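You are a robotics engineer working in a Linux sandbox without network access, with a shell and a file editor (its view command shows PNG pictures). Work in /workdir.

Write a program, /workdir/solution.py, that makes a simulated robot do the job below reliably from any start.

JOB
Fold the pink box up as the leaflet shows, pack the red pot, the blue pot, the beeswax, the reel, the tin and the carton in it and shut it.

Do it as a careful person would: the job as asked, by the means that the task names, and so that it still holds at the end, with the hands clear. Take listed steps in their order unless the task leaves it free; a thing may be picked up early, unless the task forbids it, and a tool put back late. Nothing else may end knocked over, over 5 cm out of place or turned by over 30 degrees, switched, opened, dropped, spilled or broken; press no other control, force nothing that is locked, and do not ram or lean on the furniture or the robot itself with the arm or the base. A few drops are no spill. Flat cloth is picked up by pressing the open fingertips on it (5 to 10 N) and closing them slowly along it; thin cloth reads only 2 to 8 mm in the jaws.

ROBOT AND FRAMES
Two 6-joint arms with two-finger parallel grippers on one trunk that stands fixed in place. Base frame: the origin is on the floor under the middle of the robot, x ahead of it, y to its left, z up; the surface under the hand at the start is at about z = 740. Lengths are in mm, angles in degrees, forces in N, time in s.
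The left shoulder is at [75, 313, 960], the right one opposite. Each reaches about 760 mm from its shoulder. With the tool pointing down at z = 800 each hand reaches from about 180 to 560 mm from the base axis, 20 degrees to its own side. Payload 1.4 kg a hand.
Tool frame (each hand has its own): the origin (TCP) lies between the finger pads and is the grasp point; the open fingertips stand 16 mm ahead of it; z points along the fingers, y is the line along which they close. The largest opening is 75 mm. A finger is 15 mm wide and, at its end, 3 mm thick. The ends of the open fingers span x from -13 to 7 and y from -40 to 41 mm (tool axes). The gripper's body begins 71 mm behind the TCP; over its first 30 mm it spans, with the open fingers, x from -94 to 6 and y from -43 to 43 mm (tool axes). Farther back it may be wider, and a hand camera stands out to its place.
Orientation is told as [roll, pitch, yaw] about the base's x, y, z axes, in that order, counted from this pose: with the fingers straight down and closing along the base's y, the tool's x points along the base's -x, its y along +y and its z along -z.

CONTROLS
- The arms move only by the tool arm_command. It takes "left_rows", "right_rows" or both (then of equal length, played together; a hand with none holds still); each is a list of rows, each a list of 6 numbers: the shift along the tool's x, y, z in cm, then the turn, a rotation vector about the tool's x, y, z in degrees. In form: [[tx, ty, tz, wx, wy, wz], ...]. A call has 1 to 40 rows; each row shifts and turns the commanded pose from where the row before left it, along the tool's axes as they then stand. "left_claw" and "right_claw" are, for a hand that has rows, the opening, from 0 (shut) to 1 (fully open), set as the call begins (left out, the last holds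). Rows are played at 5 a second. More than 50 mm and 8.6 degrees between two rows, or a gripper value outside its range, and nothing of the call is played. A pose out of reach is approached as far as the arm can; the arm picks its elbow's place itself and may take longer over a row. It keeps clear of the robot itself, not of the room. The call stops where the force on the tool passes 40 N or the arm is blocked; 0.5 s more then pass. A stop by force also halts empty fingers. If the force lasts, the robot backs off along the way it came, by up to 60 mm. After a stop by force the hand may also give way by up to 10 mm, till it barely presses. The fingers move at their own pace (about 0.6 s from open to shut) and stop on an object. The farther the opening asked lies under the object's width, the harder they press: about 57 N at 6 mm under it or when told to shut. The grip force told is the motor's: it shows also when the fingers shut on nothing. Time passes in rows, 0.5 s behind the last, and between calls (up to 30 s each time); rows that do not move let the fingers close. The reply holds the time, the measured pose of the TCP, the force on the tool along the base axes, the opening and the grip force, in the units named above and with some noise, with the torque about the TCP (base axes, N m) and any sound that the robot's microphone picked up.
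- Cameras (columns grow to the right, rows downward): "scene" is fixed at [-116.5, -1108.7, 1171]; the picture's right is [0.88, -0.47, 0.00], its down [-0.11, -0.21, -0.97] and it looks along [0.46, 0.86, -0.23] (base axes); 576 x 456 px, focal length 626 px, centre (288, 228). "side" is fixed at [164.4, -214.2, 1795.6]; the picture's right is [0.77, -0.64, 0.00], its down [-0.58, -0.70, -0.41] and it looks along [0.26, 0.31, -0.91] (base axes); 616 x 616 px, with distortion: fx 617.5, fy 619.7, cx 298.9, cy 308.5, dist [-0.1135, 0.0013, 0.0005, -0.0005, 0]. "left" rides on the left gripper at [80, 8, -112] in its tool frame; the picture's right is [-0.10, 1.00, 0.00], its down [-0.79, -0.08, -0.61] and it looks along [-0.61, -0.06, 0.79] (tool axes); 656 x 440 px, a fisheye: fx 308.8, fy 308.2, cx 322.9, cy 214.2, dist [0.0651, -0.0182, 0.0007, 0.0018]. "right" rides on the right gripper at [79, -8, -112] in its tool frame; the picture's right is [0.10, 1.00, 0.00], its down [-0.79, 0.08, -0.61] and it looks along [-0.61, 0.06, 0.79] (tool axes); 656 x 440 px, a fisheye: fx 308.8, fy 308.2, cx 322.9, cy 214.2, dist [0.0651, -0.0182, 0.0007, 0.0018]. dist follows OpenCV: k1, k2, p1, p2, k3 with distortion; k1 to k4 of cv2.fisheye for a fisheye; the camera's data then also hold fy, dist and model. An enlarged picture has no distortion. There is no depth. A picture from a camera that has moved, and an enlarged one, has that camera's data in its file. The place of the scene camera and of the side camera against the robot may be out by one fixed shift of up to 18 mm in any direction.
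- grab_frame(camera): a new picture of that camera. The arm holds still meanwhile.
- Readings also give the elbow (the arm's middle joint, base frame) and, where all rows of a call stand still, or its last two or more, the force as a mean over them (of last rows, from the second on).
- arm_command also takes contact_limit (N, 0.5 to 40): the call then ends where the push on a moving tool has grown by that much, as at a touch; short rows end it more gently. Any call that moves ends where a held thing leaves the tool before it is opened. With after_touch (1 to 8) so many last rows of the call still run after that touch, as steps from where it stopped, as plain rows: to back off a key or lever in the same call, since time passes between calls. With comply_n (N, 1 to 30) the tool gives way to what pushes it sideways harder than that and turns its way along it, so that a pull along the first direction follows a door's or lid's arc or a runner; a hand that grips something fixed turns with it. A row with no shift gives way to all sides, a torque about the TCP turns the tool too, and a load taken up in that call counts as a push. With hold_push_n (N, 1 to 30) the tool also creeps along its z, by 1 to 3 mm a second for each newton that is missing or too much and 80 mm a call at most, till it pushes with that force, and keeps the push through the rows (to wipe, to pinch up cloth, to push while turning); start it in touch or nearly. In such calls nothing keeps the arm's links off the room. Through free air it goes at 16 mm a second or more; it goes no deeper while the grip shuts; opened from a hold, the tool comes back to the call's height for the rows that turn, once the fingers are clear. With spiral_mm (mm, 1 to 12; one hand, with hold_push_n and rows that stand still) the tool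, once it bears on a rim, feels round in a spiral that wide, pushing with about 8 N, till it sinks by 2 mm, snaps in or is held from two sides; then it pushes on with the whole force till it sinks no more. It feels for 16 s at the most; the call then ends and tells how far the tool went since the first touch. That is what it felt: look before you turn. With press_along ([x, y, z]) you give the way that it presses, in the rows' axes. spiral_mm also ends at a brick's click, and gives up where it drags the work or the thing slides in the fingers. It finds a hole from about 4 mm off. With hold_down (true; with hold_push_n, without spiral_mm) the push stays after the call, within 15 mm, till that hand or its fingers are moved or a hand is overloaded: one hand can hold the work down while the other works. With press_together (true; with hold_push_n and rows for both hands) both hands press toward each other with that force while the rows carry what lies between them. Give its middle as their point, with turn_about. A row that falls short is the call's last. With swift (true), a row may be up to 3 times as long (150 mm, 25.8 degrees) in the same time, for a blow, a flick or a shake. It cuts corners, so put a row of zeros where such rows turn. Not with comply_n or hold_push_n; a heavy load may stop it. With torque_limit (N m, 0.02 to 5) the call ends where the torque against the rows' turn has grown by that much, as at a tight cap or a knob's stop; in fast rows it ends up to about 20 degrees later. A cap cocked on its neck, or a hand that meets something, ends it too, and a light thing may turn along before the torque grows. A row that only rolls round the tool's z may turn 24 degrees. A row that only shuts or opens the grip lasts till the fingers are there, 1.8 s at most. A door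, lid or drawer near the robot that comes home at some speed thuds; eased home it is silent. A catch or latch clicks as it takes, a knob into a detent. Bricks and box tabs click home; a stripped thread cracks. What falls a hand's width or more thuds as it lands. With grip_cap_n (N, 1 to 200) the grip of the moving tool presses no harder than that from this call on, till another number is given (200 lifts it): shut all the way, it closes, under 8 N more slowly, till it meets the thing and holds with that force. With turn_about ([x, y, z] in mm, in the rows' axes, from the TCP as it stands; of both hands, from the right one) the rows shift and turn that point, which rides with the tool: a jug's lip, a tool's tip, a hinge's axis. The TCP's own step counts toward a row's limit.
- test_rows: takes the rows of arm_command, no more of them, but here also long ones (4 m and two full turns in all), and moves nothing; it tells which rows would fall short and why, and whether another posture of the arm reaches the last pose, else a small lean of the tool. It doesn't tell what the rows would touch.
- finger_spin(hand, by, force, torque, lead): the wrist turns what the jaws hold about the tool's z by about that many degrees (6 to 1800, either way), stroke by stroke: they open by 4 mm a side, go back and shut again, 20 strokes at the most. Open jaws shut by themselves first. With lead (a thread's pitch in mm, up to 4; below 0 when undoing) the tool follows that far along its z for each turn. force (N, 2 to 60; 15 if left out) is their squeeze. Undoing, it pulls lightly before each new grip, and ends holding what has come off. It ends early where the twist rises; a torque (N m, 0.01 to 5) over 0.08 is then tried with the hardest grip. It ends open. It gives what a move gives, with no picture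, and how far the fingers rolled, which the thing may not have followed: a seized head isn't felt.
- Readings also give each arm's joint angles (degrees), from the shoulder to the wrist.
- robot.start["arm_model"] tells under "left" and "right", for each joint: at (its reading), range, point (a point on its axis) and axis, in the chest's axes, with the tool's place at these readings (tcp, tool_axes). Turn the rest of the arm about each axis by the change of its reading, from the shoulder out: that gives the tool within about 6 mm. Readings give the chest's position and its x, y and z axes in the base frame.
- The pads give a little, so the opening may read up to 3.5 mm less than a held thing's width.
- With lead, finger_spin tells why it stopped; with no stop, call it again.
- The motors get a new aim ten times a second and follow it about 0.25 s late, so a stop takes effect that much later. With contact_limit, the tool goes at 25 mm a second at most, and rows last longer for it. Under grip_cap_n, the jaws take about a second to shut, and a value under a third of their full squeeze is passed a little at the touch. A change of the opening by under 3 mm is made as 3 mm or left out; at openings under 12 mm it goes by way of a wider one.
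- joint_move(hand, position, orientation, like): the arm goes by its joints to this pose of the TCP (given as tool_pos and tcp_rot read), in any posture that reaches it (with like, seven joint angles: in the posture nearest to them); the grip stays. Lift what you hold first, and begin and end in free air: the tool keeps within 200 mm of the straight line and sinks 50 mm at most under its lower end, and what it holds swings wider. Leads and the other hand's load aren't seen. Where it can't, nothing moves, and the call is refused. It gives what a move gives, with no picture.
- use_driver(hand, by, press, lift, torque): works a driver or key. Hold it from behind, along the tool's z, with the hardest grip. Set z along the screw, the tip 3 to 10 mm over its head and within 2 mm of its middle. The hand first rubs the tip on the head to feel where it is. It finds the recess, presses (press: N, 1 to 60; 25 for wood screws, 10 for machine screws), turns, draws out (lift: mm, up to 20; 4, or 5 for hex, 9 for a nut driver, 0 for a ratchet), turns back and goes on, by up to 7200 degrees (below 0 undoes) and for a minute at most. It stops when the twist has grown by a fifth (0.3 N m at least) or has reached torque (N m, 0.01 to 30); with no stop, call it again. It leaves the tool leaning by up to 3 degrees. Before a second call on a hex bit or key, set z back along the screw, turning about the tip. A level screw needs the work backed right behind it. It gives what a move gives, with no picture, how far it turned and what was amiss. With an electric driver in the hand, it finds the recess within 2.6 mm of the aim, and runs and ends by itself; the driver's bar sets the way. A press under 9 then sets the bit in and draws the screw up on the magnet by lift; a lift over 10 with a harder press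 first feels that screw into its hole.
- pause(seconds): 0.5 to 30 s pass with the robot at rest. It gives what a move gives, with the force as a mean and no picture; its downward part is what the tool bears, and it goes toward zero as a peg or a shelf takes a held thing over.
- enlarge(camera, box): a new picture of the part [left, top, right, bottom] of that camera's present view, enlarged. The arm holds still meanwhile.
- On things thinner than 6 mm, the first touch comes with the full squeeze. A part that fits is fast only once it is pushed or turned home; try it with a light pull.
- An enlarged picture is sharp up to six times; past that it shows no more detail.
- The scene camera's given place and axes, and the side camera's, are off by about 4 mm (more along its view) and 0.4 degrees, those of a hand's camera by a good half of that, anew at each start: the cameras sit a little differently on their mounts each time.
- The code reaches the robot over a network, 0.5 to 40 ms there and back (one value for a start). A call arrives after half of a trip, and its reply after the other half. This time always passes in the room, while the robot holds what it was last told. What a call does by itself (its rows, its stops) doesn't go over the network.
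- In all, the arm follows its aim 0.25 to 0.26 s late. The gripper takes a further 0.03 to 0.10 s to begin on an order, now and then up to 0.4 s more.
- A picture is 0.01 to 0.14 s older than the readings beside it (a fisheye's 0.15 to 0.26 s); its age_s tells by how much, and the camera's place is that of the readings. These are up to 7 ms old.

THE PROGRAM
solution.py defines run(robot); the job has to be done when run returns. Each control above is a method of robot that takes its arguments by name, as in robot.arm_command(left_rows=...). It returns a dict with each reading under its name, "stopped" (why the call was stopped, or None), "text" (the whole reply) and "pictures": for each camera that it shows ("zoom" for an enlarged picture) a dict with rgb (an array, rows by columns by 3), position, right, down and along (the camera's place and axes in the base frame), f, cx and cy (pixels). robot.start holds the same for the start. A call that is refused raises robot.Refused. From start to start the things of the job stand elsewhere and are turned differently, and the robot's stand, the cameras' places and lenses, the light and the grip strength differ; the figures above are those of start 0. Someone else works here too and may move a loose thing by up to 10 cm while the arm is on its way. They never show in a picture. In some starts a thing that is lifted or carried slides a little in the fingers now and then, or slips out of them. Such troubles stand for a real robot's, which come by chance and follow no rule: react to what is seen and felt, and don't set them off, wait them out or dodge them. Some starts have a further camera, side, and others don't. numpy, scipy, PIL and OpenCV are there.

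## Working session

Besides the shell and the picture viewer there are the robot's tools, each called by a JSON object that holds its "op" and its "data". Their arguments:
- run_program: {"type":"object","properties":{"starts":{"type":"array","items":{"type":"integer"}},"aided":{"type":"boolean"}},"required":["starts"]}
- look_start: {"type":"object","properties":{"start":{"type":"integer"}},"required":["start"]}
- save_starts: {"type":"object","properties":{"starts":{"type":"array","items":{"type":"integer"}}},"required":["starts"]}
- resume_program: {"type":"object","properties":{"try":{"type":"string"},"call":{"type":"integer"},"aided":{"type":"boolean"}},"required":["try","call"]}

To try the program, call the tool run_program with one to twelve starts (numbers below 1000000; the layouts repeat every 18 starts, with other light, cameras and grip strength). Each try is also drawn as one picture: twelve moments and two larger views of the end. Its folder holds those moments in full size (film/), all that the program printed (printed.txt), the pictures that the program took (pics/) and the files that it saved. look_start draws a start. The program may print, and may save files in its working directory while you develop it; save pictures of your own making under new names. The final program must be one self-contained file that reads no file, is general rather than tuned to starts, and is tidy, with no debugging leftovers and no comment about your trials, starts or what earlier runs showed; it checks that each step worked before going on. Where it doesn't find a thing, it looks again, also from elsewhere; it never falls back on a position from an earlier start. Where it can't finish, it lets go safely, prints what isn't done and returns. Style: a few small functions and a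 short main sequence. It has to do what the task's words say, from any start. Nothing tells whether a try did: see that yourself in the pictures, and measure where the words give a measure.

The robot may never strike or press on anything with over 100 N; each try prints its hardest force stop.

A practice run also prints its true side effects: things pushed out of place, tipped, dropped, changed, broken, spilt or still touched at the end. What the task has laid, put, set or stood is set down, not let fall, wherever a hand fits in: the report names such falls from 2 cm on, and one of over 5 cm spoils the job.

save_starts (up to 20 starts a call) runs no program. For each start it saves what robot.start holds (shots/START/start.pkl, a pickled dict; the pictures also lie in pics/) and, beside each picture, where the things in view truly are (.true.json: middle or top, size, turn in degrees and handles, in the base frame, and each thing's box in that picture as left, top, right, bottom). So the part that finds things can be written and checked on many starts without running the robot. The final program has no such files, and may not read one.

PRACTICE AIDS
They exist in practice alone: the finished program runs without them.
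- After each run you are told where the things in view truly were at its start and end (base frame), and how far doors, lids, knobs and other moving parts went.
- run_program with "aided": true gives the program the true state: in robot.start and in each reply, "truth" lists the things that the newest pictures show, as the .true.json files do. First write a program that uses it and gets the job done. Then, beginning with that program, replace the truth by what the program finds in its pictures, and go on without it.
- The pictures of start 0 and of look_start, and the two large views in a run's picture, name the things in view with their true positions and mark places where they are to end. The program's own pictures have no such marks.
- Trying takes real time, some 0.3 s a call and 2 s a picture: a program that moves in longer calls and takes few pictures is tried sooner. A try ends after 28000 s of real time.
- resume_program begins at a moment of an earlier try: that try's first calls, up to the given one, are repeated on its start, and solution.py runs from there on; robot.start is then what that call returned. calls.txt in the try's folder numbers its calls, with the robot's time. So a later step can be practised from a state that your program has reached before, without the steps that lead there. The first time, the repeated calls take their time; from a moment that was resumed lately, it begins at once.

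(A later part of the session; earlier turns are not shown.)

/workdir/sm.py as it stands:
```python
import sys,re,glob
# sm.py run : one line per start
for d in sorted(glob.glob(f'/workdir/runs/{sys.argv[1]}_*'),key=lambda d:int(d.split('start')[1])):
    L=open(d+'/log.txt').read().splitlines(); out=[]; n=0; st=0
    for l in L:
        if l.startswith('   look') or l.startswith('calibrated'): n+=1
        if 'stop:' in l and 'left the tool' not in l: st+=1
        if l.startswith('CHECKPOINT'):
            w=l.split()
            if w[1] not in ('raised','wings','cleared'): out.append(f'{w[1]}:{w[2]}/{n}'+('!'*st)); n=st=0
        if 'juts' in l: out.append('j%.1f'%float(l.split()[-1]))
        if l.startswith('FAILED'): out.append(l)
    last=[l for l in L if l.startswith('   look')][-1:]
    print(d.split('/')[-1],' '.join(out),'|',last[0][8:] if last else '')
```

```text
truly, at the start (base frame, mm): pink box middle [372.0, 26.0, 741.0], turned -12.0 degrees; red pot middle [597.0, 183.0, 751.0], turned -40.0 degrees; pink box inside top [372.0, 28.0, 743.0], turned -12.0 degrees; blue pot middle [603.0, 39.0, 751.0], turned 51.0 degrees; beeswax middle [510.0, -207.0, 749.0], turned 157.0 degrees; reel middle [564.0, 111.0, 750.0], turned 7.0 degrees; tin middle [611.0, -105.0, 749.0], turned -166.0 degrees; carton middle [537.0, -111.0, 750.0], turned -169.0 degrees; purple t-shirt middle [397.0, 669.0, 765.0], its own corners (two of the hem, then the upper outer ends) [[330.0, 667.0, 742.0], [396.0, 644.0, 767.0], [374.0, 749.0, 741.0], [376.0, 591.0, 741.0]], the middle of its top edge [467.0, 741.0, 741.0], 20% lying open; teal peg bar middle [386.0, -528.0, 753.0], turned -87.0 degrees; pink box lid flap middle [433.0, 322.0, 741.0], turned to 0.0 degrees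 (shut 90.0, open 0.0); pink peg bar middle [436.0, -532.0, 753.0], turned 88.0 degrees; pink box left lid wing middle [326.0, 250.0, 741.0], turned to 0.0 degrees (shut 90.0, open 0.0); pink peg bar middle [486.0, -528.0, 753.0], turned -89.0 degrees; pink box lid middle [414.0, 228.0, 741.0], turned to 0.0 degrees (shut 90.0, open 0.0); yellow peg bar middle [536.0, -532.0, 753.0], turned -87.0 degrees
truly, at the end (base frame, mm): pink box middle [381.0, -38.0, 741.0], turned -2.0 degrees; red pot middle [390.0, -173.0, 751.0], turned -83.0 degrees; pink box inside top [381.0, -36.0, 743.0], turned -2.0 degrees; blue pot middle [318.0, -165.0, 751.0], turned -13.0 degrees; beeswax middle [585.0, -177.0, 749.0], turned 160.0 degrees; reel middle [461.0, -176.0, 750.0], turned -11.0 degrees; tin middle [611.0, -105.0, 749.0], turned -166.0 degrees; carton middle [522.0, -322.0, 750.0], turned -122.0 degrees; pink box wall top middle [377.0, -116.0, 790.0], turned to 87.1 degrees (shut 90.0, open 0.0); pink box inner wall middle [377.0, -112.0, 766.0], turned to 92.0 degrees (shut 90.0, open 0.0); pink box front wall middle [377.0, -120.0, 766.0], turned to 89.4 degrees (shut 90.0, open 0.0); pink box right front ear middle [425.0, -118.0, 766.0], turned to 89.6 degrees (shut 90.0, open 0.0); pink box left front ear middle [330.0, -114.0, 766.0], turned to 89.6 degrees (shut 90.0, open 0.0); pink box left side middle [304.0, -34.0, 766.0], turned to 89.9 degrees (shut 90.0, open 0.0); pink box right side middle [457.0, -41.0, 766.0], turned to 89.2 degrees (shut 90.0, open 0.0); pink box left back ear middle [334.0, 42.0, 766.0], turned to 91.5 degrees (shut 90.0, open 0.0)
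truly, parts that move: pink box lid flap turns from 90 (shut) to 0 (open) degrees: 0 at the start, 0 to 114.8 on the way, 56.8 at the end; pink box left lid wing turns from 90 (shut) to 0 (open) degrees: 0 at the start, 0 to 172 on the way, 105.2 at the end; pink box lid turns from 90 (shut) to 0 (open) degrees: 0 at the start, -0.3 to 123.5 on the way, 123.4 at the end; pink box left back ear turns from 90 (shut) to 0 (open) degrees: 0 at the start, -73.3 to 172.1 on the way, 91.5 at the end; pink box wall top turns from 90 (shut) to 0 (open) degrees: -0 at the start, -0.7 to 97.4 on the way, 87.1 at the end; pink box inner wall turns from 90 (shut) to 0 (open) degrees: 0 at the start, 0 to 109.5 on the way, 92 at the end; pink box front wall turns from 90 (shut) to 0 (open) degrees: -0 at the start, -0.3 to 90.6 on the way, 89.4 at the end; pink box left front ear turns from 90 (shut) to 0 (open) degrees: -0 at the start, -73.3 to 172.1 on the way, 89.6 at the end

start 6: the program ran to its end; ended at 974 s after 473 calls; force stops 0; side effects: none; picture: runs/087_start6/film.png
truly, at the start (base frame, mm): pink box middle [391.0, -122.0, 741.0], turned 20.0 degrees; red pot middle [603.0, -155.0, 751.0], turned -132.0 degrees; pink box inside top [390.0, -120.0, 743.0], turned 20.0 degrees; blue pot middle [656.0, -3.0, 751.0], turned -93.0 degrees; beeswax middle [564.0, -310.0, 749.0], turned 87.0 degrees; reel middle [617.0, 156.0, 750.0], turned 88.0 degrees; tin middle [617.0, -226.0, 749.0], turned 75.0 degrees; carton middle [563.0, -53.0, 750.0], turned -70.0 degrees; purple t-shirt middle [447.0, 519.0, 765.0], its own corners (two of the hem, then the upper outer ends) [[380.0, 517.0, 742.0], [446.0, 494.0, 767.0], [424.0, 599.0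, 741.0], [426.0, 441.0, 741.0]], the middle of its top edge [517.0, 591.0, 741.0], 20% lying open; pink box left front ear middle [333.0, -257.0, 741.0], turned to -0.0 degrees (shut 90.0, open 0.0); pink box left side middle [296.0, -156.0, 741.0], turned to -0.0 degrees (shut 90.0, open 0.0); pink box front wall middle [427.0, -221.0, 741.0], turned to -0.0 degrees (shut 90.0, open 0.0); pink box wall top middle [436.0, -247.0, 741.0], turned to -0.0 degrees (shut 90.0, open 0.0); pink box inner wall middle [446.0, -272.0, 741.0], turned to 0.0 degrees (shut 90.0, open 0.0); pink box left back ear middle [261.0, -57.0, 741.0], turned to 0.0 degrees (shut 90.0, open 0.0); pink box right front ear middle [522.0, -188.0, 741.0], turned to -0.0 degrees (shut 90.0, open 0.0)
truly, at the end (base frame, mm): pink box middle [383.0, -41.0, 742.0], turned -3.0 degrees; red pot middle [603.0, -155.0, 751.0], turned -132.0 degrees; pink box inside top [383.0, -40.0, 743.0], turned -3.0 degrees; blue pot middle [384.0, -172.0, 751.0], turned -98.0 degrees; beeswax middle [564.0, -310.0, 749.0], turned 87.0 degrees; reel middle [314.0, -195.0, 750.0], turned 38.0 degrees; tin middle [617.0, -226.0, 749.0], turned 75.0 degrees; carton middle [561.0, -66.0, 750.0], turned -67.0 degrees; pink box wall top middle [379.0, -120.0, 790.0], turned to 87.1 degrees (shut 90.0, open 0.0); pink box inner wall middle [379.0, -116.0, 766.0], turned to 92.0 degrees (shut 90.0, open 0.0); pink box front wall middle [378.0, -123.0, 766.0], turned to 89.4 degrees (shut 90.0, open 0.0); pink box left front ear middle [331.0, -117.0, 766.0], turned to 89.6 degrees (shut 90.0, open 0.0); pink box right front ear middle [426.0, -122.0, 766.0], turned to 89.6 degrees (shut 90.0, open 0.0); pink box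 left side middle [306.0, -38.0, 766.0], turned to 89.3 degrees (shut 90.0, open 0.0); pink box right side middle [459.0, -45.0, 766.0], turned to 89.2 degrees (shut 90.0, open 0.0); pink box left back ear middle [337.0, 39.0, 766.0], turned to 91.1 degrees (shut 90.0, open 0.0)
truly, parts that move: pink box left front ear turns from 90 (shut) to 0 (open) degrees: -0 at the start, -72.1 to 172.1 on the way, 89.6 at the end; pink box left side turns from 90 (shut) to 0 (open) degrees: -0 at the start, -0 to 159.9 on the way, 89.3 at the end; pink box front wall turns from 90 (shut) to 0 (open) degrees: -0 at the start, -0.3 to 90.6 on the way, 89.4 at the end; pink box wall top turns from 90 (shut) to 0 (open) degrees: -0 at the start, -1.8 to 96.9 on the way, 87.1 at the end; pink box inner wall turns from 90 (shut) to 0 (open) degrees: 0 at the start, 0 to 111.4 on the way, 92 at the end; pink box left back ear turns from 90 (shut) to 0 (open) degrees: 0 at the start, -72.1 to 172.1 on the way, 91.1 at the end; pink box right front ear turns from 90 (shut) to 0 (open) degrees: -0 at the start, -37 to 172.1 on the way, 89.6 at the end; pink box lid turns from 90 (shut) to 0 (open) degrees: 0 at the start, -0.5 to 4.5 on the way, 0.1 at the end

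start 7: the program ran to its end; ended at 840 s after 462 calls; force stops 0; side effects: none; picture: runs/087_start7/film.png
truly, at the start (base frame, mm): pink box middle [412.0, -73.0, 741.0], turned 14.0 degrees; red pot middle [551.0, 137.0, 751.0], turned 111.0 degrees; pink box inside top [412.0, -72.0, 743.0], turned 14.0 degrees; blue pot middle [646.0, 150.0, 751.0], turned 173.0 degrees; beeswax middle [608.0, -199.0, 749.0], turned 101.0 degrees; reel middle [554.0, 213.0, 750.0], turned -159.0 degrees; tin middle [645.0, -263.0, 749.0], turned -57.0 degrees; carton middle [617.0, -20.0, 750.0], turned -153.0 degrees; teal peg bar middle [436.0, -628.0, 753.0], turned -87.0 degrees; pink box left lid wing middle [275.0, 109.0, 741.0], turned to 0.0 degrees (shut 90.0, open 0.0); pink box lid middle [363.0, 127.0, 741.0], turned to 0.0 degrees (shut 90.0, open 0.0); pink peg bar middle [486.0, -632.0, 753.0], turned 88.0 degrees; pink box lid flap middle [341.0, 220.0, 741.0], turned to 0.0 degrees (shut 90.0, open 0.0); pink box right lid wing middle [451.0, 152.0, 741.0], turned to 0.0 degrees (shut 90.0, open 0.0); pink box left back ear middle [290.0, 5.0, 741.0], turned to 0.0 degrees (shut 90.0, open 0.0); pink peg bar middle [536.0, -628.0, 753.0], turned -89.0 degrees
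truly, at the end (base frame, mm): pink box middle [384.0, -34.0, 742.0], turned -5.0 degrees; red pot middle [398.0, -167.0, 751.0], turned 75.0 degrees; pink box inside top [384.0, -32.0, 743.0], turned -5.0 degrees; blue pot middle [646.0, 150.0, 751.0], turned 173.0 degrees; beeswax middle [608.0, -199.0, 749.0], turned 101.0 degrees; reel middle [554.0, 213.0, 750.0], turned -159.0 degrees; tin middle [645.0, -263.0, 749.0], turned -57.0 degrees; carton middle [617.0, -20.0, 750.0], turned -153.0 degrees; pink box right lid wing middle [470.0, 169.0, 760.0], turned to 95.9 degrees (shut 90.0, open 0.0); pink box right back ear middle [440.0, 44.0, 766.0], turned to 82.5 degrees (shut 90.0, open 0.0); box leaflet middle [815.0, -86.0, 873.0], turned -92.0 degrees; pink box lid middle [400.0, 172.0, 741.0], turned to 0.0 degrees (shut 90.0, open 0.0); pink box right side middle [460.0, -40.0, 766.0], turned to 89.2 degrees (shut 90.0, open 0.0); pink box lid flap middle [407.0, 260.0, 757.0], turned to 50.5 degrees (shut 90.0, open 0.0); pink box back wall middle [392.0, 72.0, 742.0], turned to -0.0 degrees (shut 90.0, open 0.0); tape dispenser middle [886.0, 360.0, 776.0], turned -84.0 degrees
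truly, parts that move: pink box left lid wing turns from 90 (shut) to 0 (open) degrees: 0 at the start, 0 to 172 on the way, 95.9 at the end; pink box lid turns from 90 (shut) to 0 (open) degrees: 0 at the start, -0.3 to 7.7 on the way, 0 at the end; pink box lid flap turns from 90 (shut) to 0 (open) degrees: 0 at the start, 0 to 102.5 on the way, 50.5 at the end; pink box right lid wing turns from 90 (shut) to 0 (open) degrees: 0 at the start, 0 to 172 on the way, 95.9 at the end; pink box left back ear turns from 90 (shut) to 0 (open) degrees: 0 at the start, -55.4 to 172.1 on the way, 91.7 at the end; pink box left front ear turns from 90 (shut) to 0 (open) degrees: -0 at the start, -55.4 to 172.1 on the way, 89.6 at the end; pink box left side turns from 90 (shut) to 0 (open) degrees: -0 at the start, -0 to 155.1 on the way, 89.2 at the end; pink box back wall turns from 90 (shut) to 0 (open) degrees: -0 at the start, -0.6 to 0.8 on the way, -0 at the end

start 9: the program ran to its end; ended at 980 s after 488 calls; force stops 0; side effects: none; picture: runs/087_start9/film.png
truly, at the start (base frame, mm): pink box middle [319.0, -103.0, 741.0], turned -27.0 degrees; red pot middle [523.0, 231.0, 751.0], turned -126.0 degrees; pink box inside top [319.0, -102.0, 743.0], turned -27.0 degrees; blue pot middle [585.0, 121.0, 751.0], turned 155.0 degrees; beeswax middle [546.0, -232.0, 749.0], turned -90.0 degrees; reel middle [559.0, -3.0, 750.0], turned 125.0 degrees; tin middle [618.0, -243.0, 749.0], turned -37.0 degrees; carton middle [573.0, -173.0, 750.0], turned 151.0 degrees; pink box left back ear middle [276.0, 36.0, 741.0], turned to 0.0 degrees (shut 90.0, open 0.0); pink box left lid wing middle [332.0, 124.0, 741.0], turned to 0.0 degrees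 (shut 90.0, open 0.0); pink box back wall middle [366.0, -9.0, 741.0], turned to -0.0 degrees (shut 90.0, open 0.0); pink box left side middle [229.0, -58.0, 741.0], turned to -0.0 degrees (shut 90.0, open 0.0); teal peg bar middle [336.0, -578.0, 753.0], turned -87.0 degrees; pink box lid middle [411.0, 81.0, 741.0], turned to 0.0 degrees (shut 90.0, open 0.0); pink peg bar middle [386.0, -582.0, 753.0], turned 88.0 degrees; pink box lid flap middle [455.0, 167.0, 741.0], turned to 0.0 degrees (shut 90.0, open 0.0)
truly, at the end (base frame, mm): pink box middle [388.0, -34.0, 741.0], turned 2.0 degrees; red pot middle [398.0, -168.0, 751.0], turned -173.0 degrees; pink box inside top [388.0, -33.0, 743.0], turned 2.0 degrees; blue pot middle [326.0, -190.0, 751.0], turned 110.0 degrees; beeswax middle [546.0, -232.0, 749.0], turned -90.0 degrees; reel middle [572.0, -70.0, 750.0], turned 126.0 degrees; tin middle [618.0, -243.0, 749.0], turned -37.0 degrees; carton middle [573.0, -173.0, 750.0], turned 151.0 degrees; pink box wall top middle [392.0, -113.0, 790.0], turned to 85.4 degrees (shut 90.0, open 0.0); pink box inner wall middle [391.0, -109.0, 766.0], turned to 93.8 degrees (shut 90.0, open 0.0); pink box front wall middle [392.0, -116.0, 766.0], turned to 89.4 degrees (shut 90.0, open 0.0); pink box right front ear middle [439.0, -111.0, 766.0], turned to 89.6 degrees (shut 90.0, open 0.0); pink box left front ear middle [344.0, -115.0, 766.0], turned to 89.6 degrees (shut 90.0, open 0.0); pink box right side middle [465.0, -31.0, 766.0], turned to 89.2 degrees (shut 90.0, open 0.0); pink box left side middle [312.0, -37.0, 766.0], turned to 89.3 degrees (shut 90.0, open 0.0); pink box right back ear middle [435.0, 45.0, 766.0], turned to 92.0 degrees (shut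 90.0, open 0.0)
truly, parts that move: pink box left back ear turns from 90 (shut) to 0 (open) degrees: 0 at the start, -71.7 to 172.1 on the way, 92.1 at the end; pink box left lid wing turns from 90 (shut) to 0 (open) degrees: 0 at the start, 0 to 172 on the way, 104.8 at the end; pink box back wall turns from 90 (shut) to 0 (open) degrees: -0 at the start, -0.5 to 1.1 on the way, -0.1 at the end; pink box left side turns from 90 (shut) to 0 (open) degrees: -0 at the start, -0 to 159.9 on the way, 89.3 at the end; pink box lid turns from 90 (shut) to 0 (open) degrees: 0 at the start, -0.3 to 122.4 on the way, 122.1 at the end; pink box lid flap turns from 90 (shut) to 0 (open) degrees: 0 at the start, 0 to 112.2 on the way, 55.5 at the end; pink box front wall turns from 90 (shut) to 0 (open) degrees: -0 at the start, -0.3 to 90.6 on the way, 89.4 at the end; pink box wall top turns from 90 (shut) to 0 (open) degrees: -0 at the start, -1.6 to 97.4 on the way, 85.4 at the end

start 11: the program ran to its end; ended at 1242 s after 680 calls; force stops 0; side effects: none; picture: runs/087_start11/film.png
truly, at the start (base frame, mm): pink box middle [307.0, 42.0, 741.0], turned -12.0 degrees; red pot middle [547.0, 51.0, 751.0], turned -177.0 degrees; pink box inside top [308.0, 43.0, 743.0], turned -12.0 degrees; blue pot middle [491.0, -21.0, 751.0], turned -96.0 degrees; beeswax middle [432.0, -231.0, 749.0], turned -154.0 degrees; reel middle [560.0, -120.0, 750.0], turned 85.0 degrees; tin middle [303.0, -294.0, 749.0], turned 46.0 degrees; carton middle [479.0, -148.0, 750.0], turned 46.0 degrees; pink box inner wall middle [273.0, -115.0, 741.0], turned to 0.0 degrees (shut 90.0, open 0.0); pink box right front ear middle [382.0, -85.0, 741.0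], turned to -0.0 degrees (shut 90.0, open 0.0); pink box wall top middle [279.0, -88.0, 741.0], turned to -0.0 degrees (shut 90.0, open 0.0); pink box front wall middle [285.0, -62.0, 741.0], turned to -0.0 degrees (shut 90.0, open 0.0); pink box left side middle [209.0, 63.0, 741.0], turned to -0.0 degrees (shut 90.0, open 0.0); pink box left back ear middle [232.0, 166.0, 741.0], turned to 0.0 degrees (shut 90.0, open 0.0); pink box back wall middle [330.0, 145.0, 741.0], turned to -0.0 degrees (shut 90.0, open 0.0); pink box left front ear middle [186.0, -42.0, 741.0], turned to -0.0 degrees (shut 90.0, open 0.0)
truly, at the end (base frame, mm): pink box middle [382.0, -31.0, 742.0], turned -4.0 degrees; red pot middle [396.0, -167.0, 751.0], turned 154.0 degrees; pink box inside top [382.0, -29.0, 743.0], turned -4.0 degrees; blue pot middle [525.0, -220.0, 751.0], turned -119.0 degrees; beeswax middle [527.0, -302.0, 749.0], turned -164.0 degrees; reel middle [573.0, -157.0, 750.0], turned 80.0 degrees; tin middle [303.0, -294.0, 749.0], turned 46.0 degrees; carton middle [318.0, -164.0, 750.0], turned 89.0 degrees; pink box wall top middle [377.0, -110.0, 790.0], turned to 90.3 degrees (shut 90.0, open 0.0); pink box left front ear middle [329.0, -106.0, 766.0], turned to 89.6 degrees (shut 90.0, open 0.0); pink box front wall middle [377.0, -113.0, 766.0], turned to 89.4 degrees (shut 90.0, open 0.0); pink box inner wall middle [377.0, -106.0, 766.0], turned to 88.8 degrees (shut 90.0, open 0.0); pink box right front ear middle [424.0, -112.0, 766.0], turned to 89.6 degrees (shut 90.0, open 0.0); pink box left side middle [305.0, -26.0, 766.0], turned to 89.6 degrees (shut 90.0, open 0.0); pink box right side middle [458.0, -36.0, 766.0], turned to 89.2 degrees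 (shut 90.0, open 0.0); purple t-shirt middle [347.0, 569.0, 765.0], its own corners (two of the hem, then the upper outer ends) [[280.0, 567.0, 742.0], [346.0, 544.0, 767.0], [324.0, 649.0, 741.0], [326.0, 491.0, 741.0]], the middle of its top edge [417.0, 641.0, 741.0], 20% lying open
truly, parts that move: pink box inner wall turns from 90 (shut) to 0 (open) degrees: 0 at the start, 0 to 111.6 on the way, 88.8 at the end; pink box right front ear turns from 90 (shut) to 0 (open) degrees: -0 at the start, -35.4 to 172.1 on the way, 89.6 at the end; pink box wall top turns from 90 (shut) to 0 (open) degrees: -0 at the start, -0.8 to 97.3 on the way, 90.3 at the end; pink box front wall turns from 90 (shut) to 0 (open) degrees: -0 at the start, -0.3 to 90.6 on the way, 89.4 at the end; pink box left side turns from 90 (shut) to 0 (open) degrees: -0 at the start, -0 to 160.4 on the way, 89.6 at the end; pink box left back ear turns from 90 (shut) to 0 (open) degrees: 0 at the start, -74.5 to 172.1 on the way, 91.8 at the end; pink box back wall turns from 90 (shut) to 0 (open) degrees: -0 at the start, -0.3 to 0.5 on the way, -0 at the end; pink box left front ear turns from 90 (shut) to 0 (open) degrees: -0 at the start, -74.5 to 172.1 on the way, 89.6 at the end

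start 13: the program ran to its end; ended at 904 s after 473 calls; force stops 0; side effects: none; picture: runs/087_start13/film.png
truly, at the start (base frame, mm): pink box middle [424.0, -62.0, 741.0], turned 14.0 degrees; red pot middle [666.0, 247.0, 751.0], turned 114.0 degrees; pink box inside top [424.0, -61.0, 743.0], turned 14.0 degrees; blue pot middle [684.0, -33.0, 751.0], turned -118.0 degrees; beeswax middle [643.0, -243.0, 749.0], turned -15.0 degrees; reel middle [586.0, 102.0, 750.0], turned -136.0 degrees; tin middle [755.0, -243.0, 749.0], turned -14.0 degrees; carton middle [690.0, -113.0, 750.0], turned -94.0 degrees; pink box left front ear middle [353.0, -191.0, 741.0], turned to -0.0 degrees (shut 90.0, open 0.0); pink box left side middle [327.0, -86.0, 741.0], turned to -0.0 degrees (shut 90.0, open 0.0); pink box front wall middle [450.0, -165.0, 741.0], turned to -0.0 degrees (shut 90.0, open 0.0); pink box wall top middle [456.0, -191.0, 741.0], turned to -0.0 degrees (shut 90.0, open 0.0); pink box inner wall middle [463.0, -218.0, 741.0], turned to 0.0 degrees (shut 90.0, open 0.0); pink box left back ear middle [301.0, 16.0, 741.0], turned to 0.0 degrees (shut 90.0, open 0.0); pink box right front ear middle [548.0, -142.0, 741.0], turned to -0.0 degrees (shut 90.0, open 0.0); pink box right side middle [522.0, -38.0, 741.0], turned to -0.0 degrees (shut 90.0, open 0.0)
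truly, at the end (base frame, mm): pink box middle [386.0, -37.0, 742.0], turned 3.0 degrees; red pot middle [376.0, -173.0, 751.0], turned 37.0 degrees; pink box inside top [386.0, -35.0, 743.0], turned 3.0 degrees; blue pot middle [512.0, -208.0, 751.0], turned -130.0 degrees; beeswax middle [636.0, -243.0, 749.0], turned -15.0 degrees; reel middle [505.0, -16.0, 750.0], turned -120.0 degrees; tin middle [753.0, -244.0, 749.0], turned -15.0 degrees; carton middle [449.0, -171.0, 750.0], turned -72.0 degrees; pink box lid flap middle [372.0, 256.0, 758.0], turned to 56.6 degrees (shut 90.0, open 0.0); pink box left lid wing middle [305.0, 169.0, 760.0], turned to 93.4 degrees (shut 90.0, open 0.0); pink box right front ear middle [437.0, -113.0, 766.0], turned to 89.6 degrees (shut 90.0, open 0.0); box leaflet middle [871.0, 19.0, 873.0], turned -87.0 degrees; pink box lid middle [376.0, 169.0, 741.0], turned to 0.1 degrees (shut 90.0, open 0.0); pink box right side middle [462.0, -33.0, 766.0], turned to 89.2 degrees (shut 90.0, open 0.0); pink box wall top middle [389.0, -115.0, 790.0], turned to 89.9 degrees (shut 90.0, open 0.0); pink box right lid wing middle [447.0, 176.0, 760.0], turned to 93.4 degrees (shut 90.0, open 0.0)
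truly, parts that move: pink box left front ear turns from 90 (shut) to 0 (open) degrees: -0 at the start, -76.9 to 172.1 on the way, 89.6 at the end; pink box left side turns from 90 (shut) to 0 (open) degrees: -0 at the start, -0 to 160.8 on the way, 89.6 at the end; pink box front wall turns from 90 (shut) to 0 (open) degrees: -0 at the start, -0.3 to 90.6 on the way, 89.4 at the end; pink box wall top turns from 90 (shut) to 0 (open) degrees: -0 at the start, -0 to 98.3 on the way, 89.9 at the end; pink box inner wall turns from 90 (shut) to 0 (open) degrees: 0 at the start, 0 to 111.6 on the way, 89.2 at the end; pink box left back ear turns from 90 (shut) to 0 (open) degrees: 0 at the start, -76.8 to 172.1 on the way, 92 at the end; pink box right front ear turns from 90 (shut) to 0 (open) degrees: -0 at the start, -36.9 to 172.1 on the way, 89.6 at the end; pink box right side turns from 90 (shut) to 0 (open) degrees: -0 at the start, -0 to 148.8 on the way, 89.2 at the end

start 14: the program ran to its end; ended at 981 s after 475 calls; force stops 1, the hardest at 40 N; side effects: none; picture: runs/087_start14/film.png
truly, at the start (base frame, mm): pink box middle [288.0, -92.0, 741.0], turned 17.0 degrees; red pot middle [436.0, 96.0, 751.0], turned 14.0 degrees; pink box inside top [287.0, -91.0, 743.0], turned 17.0 degrees; blue pot middle [499.0, -81.0, 751.0], turned -133.0 degrees; beeswax middle [481.0, -156.0, 749.0], turned 38.0 degrees; reel middle [466.0, 20.0, 750.0], turned -159.0 degrees; tin middle [560.0, 40.0, 749.0], turned 65.0 degrees; carton middle [500.0, -267.0, 750.0], turned 54.0 degrees; purple t-shirt middle [347.0, 519.0, 765.0], its own corners (two of the hem, then the upper outer ends) [[280.0, 517.0, 742.0], [346.0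, 494.0, 767.0], [324.0, 599.0, 741.0], [326.0, 441.0, 741.0]], the middle of its top edge [417.0, 591.0, 741.0], 20% lying open; pink box wall top middle [326.0, -220.0, 741.0], turned to -0.0 degrees (shut 90.0, open 0.0); pink box inner wall middle [334.0, -246.0, 741.0], turned to 0.0 degrees (shut 90.0, open 0.0); pink box front wall middle [318.0, -194.0, 741.0], turned to -0.0 degrees (shut 90.0, open 0.0); pink box left front ear middle [222.0, -224.0, 741.0], turned to -0.0 degrees (shut 90.0, open 0.0); pink box right front ear middle [415.0, -167.0, 741.0], turned to -0.0 degrees (shut 90.0, open 0.0); pink box left side middle [191.0, -121.0, 741.0], turned to -0.0 degrees (shut 90.0, open 0.0); pink box right side middle [384.0, -64.0, 741.0], turned to -0.0 degrees (shut 90.0, open 0.0)
truly, at the end (base frame, mm): pink box middle [381.0, -37.0, 742.0], turned -2.0 degrees; red pot middle [561.0, -175.0, 751.0], turned -19.0 degrees; pink box inside top [381.0, -36.0, 743.0], turned -2.0 degrees; blue pot middle [575.0, -258.0, 751.0], turned -153.0 degrees; beeswax middle [517.0, -342.0, 749.0], turned 15.0 degrees; reel middle [583.0, -341.0, 750.0], turned 159.0 degrees; tin middle [382.0, -175.0, 749.0], turned 38.0 degrees; carton middle [458.0, -463.0, 750.0], turned 68.0 degrees; pink box wall top middle [379.0, -116.0, 790.0], turned to 85.9 degrees (shut 90.0, open 0.0); pink box inner wall middle [379.0, -112.0, 766.0], turned to 93.2 degrees (shut 90.0, open 0.0); pink box front wall middle [378.0, -119.0, 766.0], turned to 89.4 degrees (shut 90.0, open 0.0); pink box right front ear middle [426.0, -117.0, 766.0], turned to 89.6 degrees (shut 90.0, open 0.0); pink box left front ear middle [331.0, -114.0, 766.0], turned to 89.6 degrees (shut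 90.0, open 0.0); pink box right side middle [458.0, -40.0, 766.0], turned to 89.2 degrees (shut 90.0, open 0.0); pink box left side middle [304.0, -35.0, 766.0], turned to 89.6 degrees (shut 90.0, open 0.0); pink box left back ear middle [334.0, 41.0, 766.0], turned to 92.1 degrees (shut 90.0, open 0.0)
truly, parts that move: pink box wall top turns from 90 (shut) to 0 (open) degrees: -0 at the start, -0.2 to 97.4 on the way, 85.9 at the end; pink box inner wall turns from 90 (shut) to 0 (open) degrees: 0 at the start, 0 to 112.5 on the way, 93.2 at the end; pink box front wall turns from 90 (shut) to 0 (open) degrees: -0 at the start, -0.2 to 90.6 on the way, 89.4 at the end; pink box left front ear turns from 90 (shut) to 0 (open) degrees: -0 at the start, -76.8 to 172.1 on the way, 89.6 at the end; pink box right front ear turns from 90 (shut) to 0 (open) degrees: -0 at the start, -38 to 172.1 on the way, 89.6 at the end; pink box left side turns from 90 (shut) to 0 (open) degrees: -0 at the start, -0 to 160.8 on the way, 89.6 at the end; pink box right side turns from 90 (shut) to 0 (open) degrees: -0 at the start, -0 to 149.2 on the way, 89.2 at the end; pink box right lid wing turns from 90 (shut) to 0 (open) degrees: 0 at the start, 0 to 172 on the way, 95.2 at the end

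start 15: the program ran to its end; ended at 1107 s after 541 calls; force stops 0; side effects: none; picture: runs/087_start15/film.png
truly, at the start (base frame, mm): pink box middle [404.0, 57.0, 741.0], turned 10.0 degrees; red pot middle [595.0, -12.0, 751.0], turned 144.0 degrees; pink box inside top [404.0, 58.0, 743.0], turned 10.0 degrees; blue pot middle [632.0, 244.0, 751.0], turned -16.0 degrees; beeswax middle [653.0, -191.0, 749.0], turned 149.0 degrees; reel middle [719.0, 375.0, 750.0], turned -98.0 degrees; tin middle [609.0, -107.0, 749.0], turned 29.0 degrees; carton middle [610.0, 83.0, 750.0], turned 93.0 degrees; teal peg bar middle [436.0, -528.0, 753.0], turned -87.0 degrees; pink peg bar middle [486.0, -532.0, 753.0], turned 88.0 degrees; pink box left back ear middle [287.0, 142.0, 741.0], turned to 0.0 degrees (shut 90.0, open 0.0); pink box back wall middle [385.0, 161.0, 741.0], turned to -0.0 degrees (shut 90.0, open 0.0); pink box left lid wing middle [278.0, 246.0, 741.0], turned to 0.0 degrees (shut 90.0, open 0.0); pink peg bar middle [536.0, -528.0, 753.0], turned -89.0 degrees; pink box left side middle [305.0, 38.0, 741.0], turned to -0.0 degrees (shut 90.0, open 0.0); pink box lid middle [367.0, 259.0, 741.0], turned to 0.0 degrees (shut 90.0, open 0.0)
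truly, at the end (base frame, mm): pink box middle [399.0, -34.0, 741.0], turned 2.0 degrees; red pot middle [390.0, -171.0, 751.0], turned 137.0 degrees; pink box inside top [399.0, -33.0, 743.0], turned 2.0 degrees; blue pot middle [467.0, -170.0, 751.0], turned -60.0 degrees; beeswax middle [537.0, -170.0, 749.0], turned 155.0 degrees; reel middle [476.0, -314.0, 750.0], turned -136.0 degrees; tin middle [609.0, -107.0, 749.0], turned 29.0 degrees; carton middle [600.0, -205.0, 750.0], turned 98.0 degrees; pink box wall top middle [402.0, -113.0, 790.0], turned to 85.7 degrees (shut 90.0, open 0.0); pink box inner wall middle [401.0, -109.0, 766.0], turned to 93.4 degrees (shut 90.0, open 0.0); pink box front wall middle [402.0, -116.0, 766.0], turned to 89.4 degrees (shut 90.0, open 0.0); pink box left front ear middle [354.0, -114.0, 766.0], turned to 89.6 degrees (shut 90.0, open 0.0); pink box right front ear middle [449.0, -111.0, 766.0], turned to 89.6 degrees (shut 90.0, open 0.0); pink box left side middle [322.0, -37.0, 766.0], turned to 89.8 degrees (shut 90.0, open 0.0); pink box right side middle [476.0, -32.0, 766.0], turned to 89.2 degrees (shut 90.0, open 0.0); pink box left back ear middle [347.0, 41.0, 766.0], turned to 91.6 degrees (shut 90.0, open 0.0)
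truly, parts that move: pink box left back ear turns from 90 (shut) to 0 (open) degrees: 0 at the start, -75.7 to 172.1 on the way, 91.6 at the end; pink box back wall turns from 90 (shut) to 0 (open) degrees: -0 at the start, -0.2 to 2.3 on the way, -0 at the end; pink box left lid wing turns from 90 (shut) to 0 (open) degrees: 0 at the start, 0 to 172 on the way, 93.6 at the end; pink box left side turns from 90 (shut) to 0 (open) degrees: -0 at the start, -0 to 160.7 on the way, 89.8 at the end; pink box lid turns from 90 (shut) to 0 (open) degrees: 0 at the start, -0.3 to 2.9 on the way, 0.1 at the end; pink box left front ear turns from 90 (shut) to 0 (open) degrees: -0 at the start, -75.7 to 172.1 on the way, 89.6 at the end; pink box front wall turns from 90 (shut) to 0 (open) degrees: -0 at the start, -0.2 to 90.6 on the way, 89.4 at the end; pink box wall top turns from 90 (shut) to 0 (open) degrees: -0 at the start, -0.7 to 97.1 on the way, 85.7 at the end

start 17: the program ran to its end; ended at 1034 s after 499 calls; force stops 0; side effects: none; picture: runs/087_start17/film.png
truly, at the start (base frame, mm): pink box middle [349.0, -269.0, 741.0], turned 24.0 degrees; red pot middle [406.0, 26.0, 751.0], turned -104.0 degrees; pink box inside top [348.0, -267.0, 743.0], turned 24.0 degrees; blue pot middle [499.0, -97.0, 751.0], turned 158.0 degrees; beeswax middle [435.0, -55.0, 749.0], turned 82.0 degrees; reel middle [482.0, 64.0, 750.0], turned -45.0 degrees; tin middle [568.0, -268.0, 749.0], turned -70.0 degrees; carton middle [557.0, -331.0, 750.0], turned 164.0 degrees; pink box left side middle [257.0, -309.0, 741.0], turned to -0.0 degrees (shut 90.0, open 0.0); pink box left back ear middle [215.0, -213.0, 741.0], turned to 0.0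 degrees (shut 90.0, open 0.0); purple t-shirt middle [347.0, 519.0, 765.0], its own corners (two of the hem, then the upper outer ends) [[280.0, 517.0, 742.0], [346.0, 494.0, 767.0], [324.0, 599.0, 741.0], [326.0, 441.0, 741.0]], the middle of its top edge [417.0, 592.0, 741.0], 20% lying open; pink box left front ear middle [300.0, -407.0, 741.0], turned to -0.0 degrees (shut 90.0, open 0.0); pink box back wall middle [306.0, -172.0, 741.0], turned to -0.0 degrees (shut 90.0, open 0.0); pink box front wall middle [392.0, -366.0, 741.0], turned to -0.0 degrees (shut 90.0, open 0.0); pink box wall top middle [403.0, -391.0, 741.0], turned to -0.0 degrees (shut 90.0, open 0.0); pink box right side middle [441.0, -228.0, 741.0], turned to -0.0 degrees (shut 90.0, open 0.0)
truly, at the end (base frame, mm): pink box middle [382.0, -29.0, 741.0], turned 1.0 degrees; red pot middle [566.0, -174.0, 751.0], turned -135.0 degrees; pink box inside top [382.0, -27.0, 743.0], turned 1.0 degrees; blue pot middle [484.0, -460.0, 751.0], turned 113.0 degrees; beeswax middle [557.0, -458.0, 749.0], turned 19.0 degrees; reel middle [391.0, -171.0, 750.0], turned -72.0 degrees; tin middle [568.0, -268.0, 749.0], turned -70.0 degrees; carton middle [557.0, -331.0, 750.0], turned 164.0 degrees; pink box wall top middle [384.0, -107.0, 790.0], turned to 85.3 degrees (shut 90.0, open 0.0); pink box inner wall middle [384.0, -103.0, 766.0], turned to 93.8 degrees (shut 90.0, open 0.0); pink box front wall middle [384.0, -110.0, 766.0], turned to 89.4 degrees (shut 90.0, open 0.0); pink box right front ear middle [431.0, -106.0, 766.0], turned to 89.6 degrees (shut 90.0, open 0.0); pink box left front ear middle [336.0, -108.0, 766.0], turned to 89.6 degrees (shut 90.0, open 0.0); pink box right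 side middle [459.0, -27.0, 766.0], turned to 89.2 degrees (shut 90.0, open 0.0); pink box left side middle [306.0, -30.0, 766.0], turned to 89.7 degrees (shut 90.0, open 0.0); pink box right back ear middle [431.0, 49.0, 766.0], turned to 92.5 degrees (shut 90.0, open 0.0)
truly, parts that move: pink box left side turns from 90 (shut) to 0 (open) degrees: -0 at the start, -0 to 160.9 on the way, 89.7 at the end; pink box left back ear turns from 90 (shut) to 0 (open) degrees: 0 at the start, -77.6 to 172.1 on the way, 91.6 at the end; pink box left front ear turns from 90 (shut) to 0 (open) degrees: -0 at the start, -77.6 to 172.1 on the way, 89.6 at the end; pink box back wall turns from 90 (shut) to 0 (open) degrees: -0 at the start, -0.4 to 0.3 on the way, -0 at the end; pink box front wall turns from 90 (shut) to 0 (open) degrees: -0 at the start, -0.3 to 90.6 on the way, 89.4 at the end; pink box wall top turns from 90 (shut) to 0 (open) degrees: -0 at the start, -0.9 to 98.2 on the way, 85.3 at the end; pink box right side turns from 90 (shut) to 0 (open) degrees: -0 at the start, -0 to 148.9 on the way, 89.2 at the end; pink box right lid wing turns from 90 (shut) to 0 (open) degrees: 0 at the start, 0 to 172 on the way, 105 at the end
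```

```bash
cd /workdir && python3 sm.py 087 | cut -c1-260
```

```text
087_start0 found:20/1 laid:69/1 sides:154/7 fears:197/4 bears:239/4 tray:302/4 edges:408/9 gathered:469/0 FAILED the back wall does not stand | 63 t=1017 wrong=0.020 (387,-36,-1) (390,-39,742,-1,0) back=2.6/-0 lid=54.7/122
087_start3 found:20/1 laid:48/1 sides:147/8 fears:190/4 bears:232/4 tray:285/4 edges:410/10 FAILED the right hand does not reach [ 431. -274.  820.] (280, [ -5. 115.   5.  87.  55. -69.]) | 54 t=799 wrong=0.014 (384,-34,-7) (380,-36,742,-7,0) flap=53.1/53
087_start4 found:20/1 laid:43/1 sides:134/8 fears:177/4 bears:219/4 tray:273/4 edges:384/9 FAILED the things are not within reach of the box | 53 t=740 wrong=0.019 (377,-40,-8) (369,-37,742,-8,0) flap=54.9/55
087_start5 found:20/1 laid:77/1 sides:167/8 fears:210/4 bears:252/4 tray:302/4 edges:397/8 gathered:437/0 FAILED the back wall does not stand | 63 t=964 wrong=0.020 (373,-34,-2) (381,-38,741,-2,0) back=5.4/-0 lid=54.3/123
087_start6 found:20/1 laid:56/1 sides:141/7 fears:184/4 bears:226/4 tray:288/5 edges:412/10 gathered:433/0 FAILED the back wall does not stand | 60 t=974 wrong=0.022 (380,-39,-3) (383,-41,742,-3,0) back=6.7/-0 lid=-7.8/0
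087_start7 found:20/1 laid:43/1 sides:134/8 fears:177/4 bears:219/4 tray:273/4 edges:396/10 FAILED the things are not within reach of the box | 54 t=763 wrong=0.016 (372,-36,-5) (384,-33,741,-5,0) flap=50.6/50
087_start9 found:20/1 laid:79/1 sides:169/8 fears:212/4 bears:254/4 tray:308/4 edges:430/10 gathered:450/0 FAILED the back wall does not stand | 64 t=980 wrong=0.020 (377,-37,2) (388,-34,741,2,0) back=1.9/-0 lid=59.1/122
087_start11 found:20/1 laid:122/2 sides:217/8 fears:260/4 bears:302/4 tray:355/4 edges:479/10 FAILED the things are not within reach of the box | 69 t=902 wrong=0.017 (373,-34,-4) (382,-31,741,-4,0) flap=53.5/54
087_start13 found:20/1 laid:47/1 sides:125/7 fears:168/4 bears:210/4 tray:278/4 edges:373/8 FAILED the things are not within reach of the box | 51 t=732 wrong=0.017 (395,-36,2) (386,-37,742,3,0) flap=57.2/57
087_start14 found:20/1 laid:97/1 sides:168/6 fears:211/4 bears:253/4 tray:316/4! edges:425/9 gathered:435/0 FAILED the back wall does not stand | 60 t=981 wrong=0.020 (383,-34,-2) (381,-37,742,-2,0) back=1.2/-0 lid=-1.1/0
087_start15 found:20/1 laid:45/1 sides:136/8 fears:179/4 bears:221/4 tray:293/6 edges:405/9 gathered:502/0 FAILED the back wall does not stand | 71 t=1107 wrong=0.020 (391,-35,2) (399,-34,741,2,0) back=3.2/-0 lid=-3.8/0
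087_start17 found:20/1 laid:93/1 sides:174/7 fears:217/4 bears:259/4 tray:326/5 edges:451/10 gathered:461/0 FAILED the back wall does not stand | 62 t=1034 wrong=0.018 (375,-26,2) (382,-29,741,1,0) back=3.0/-0 lid=58.0/120
```

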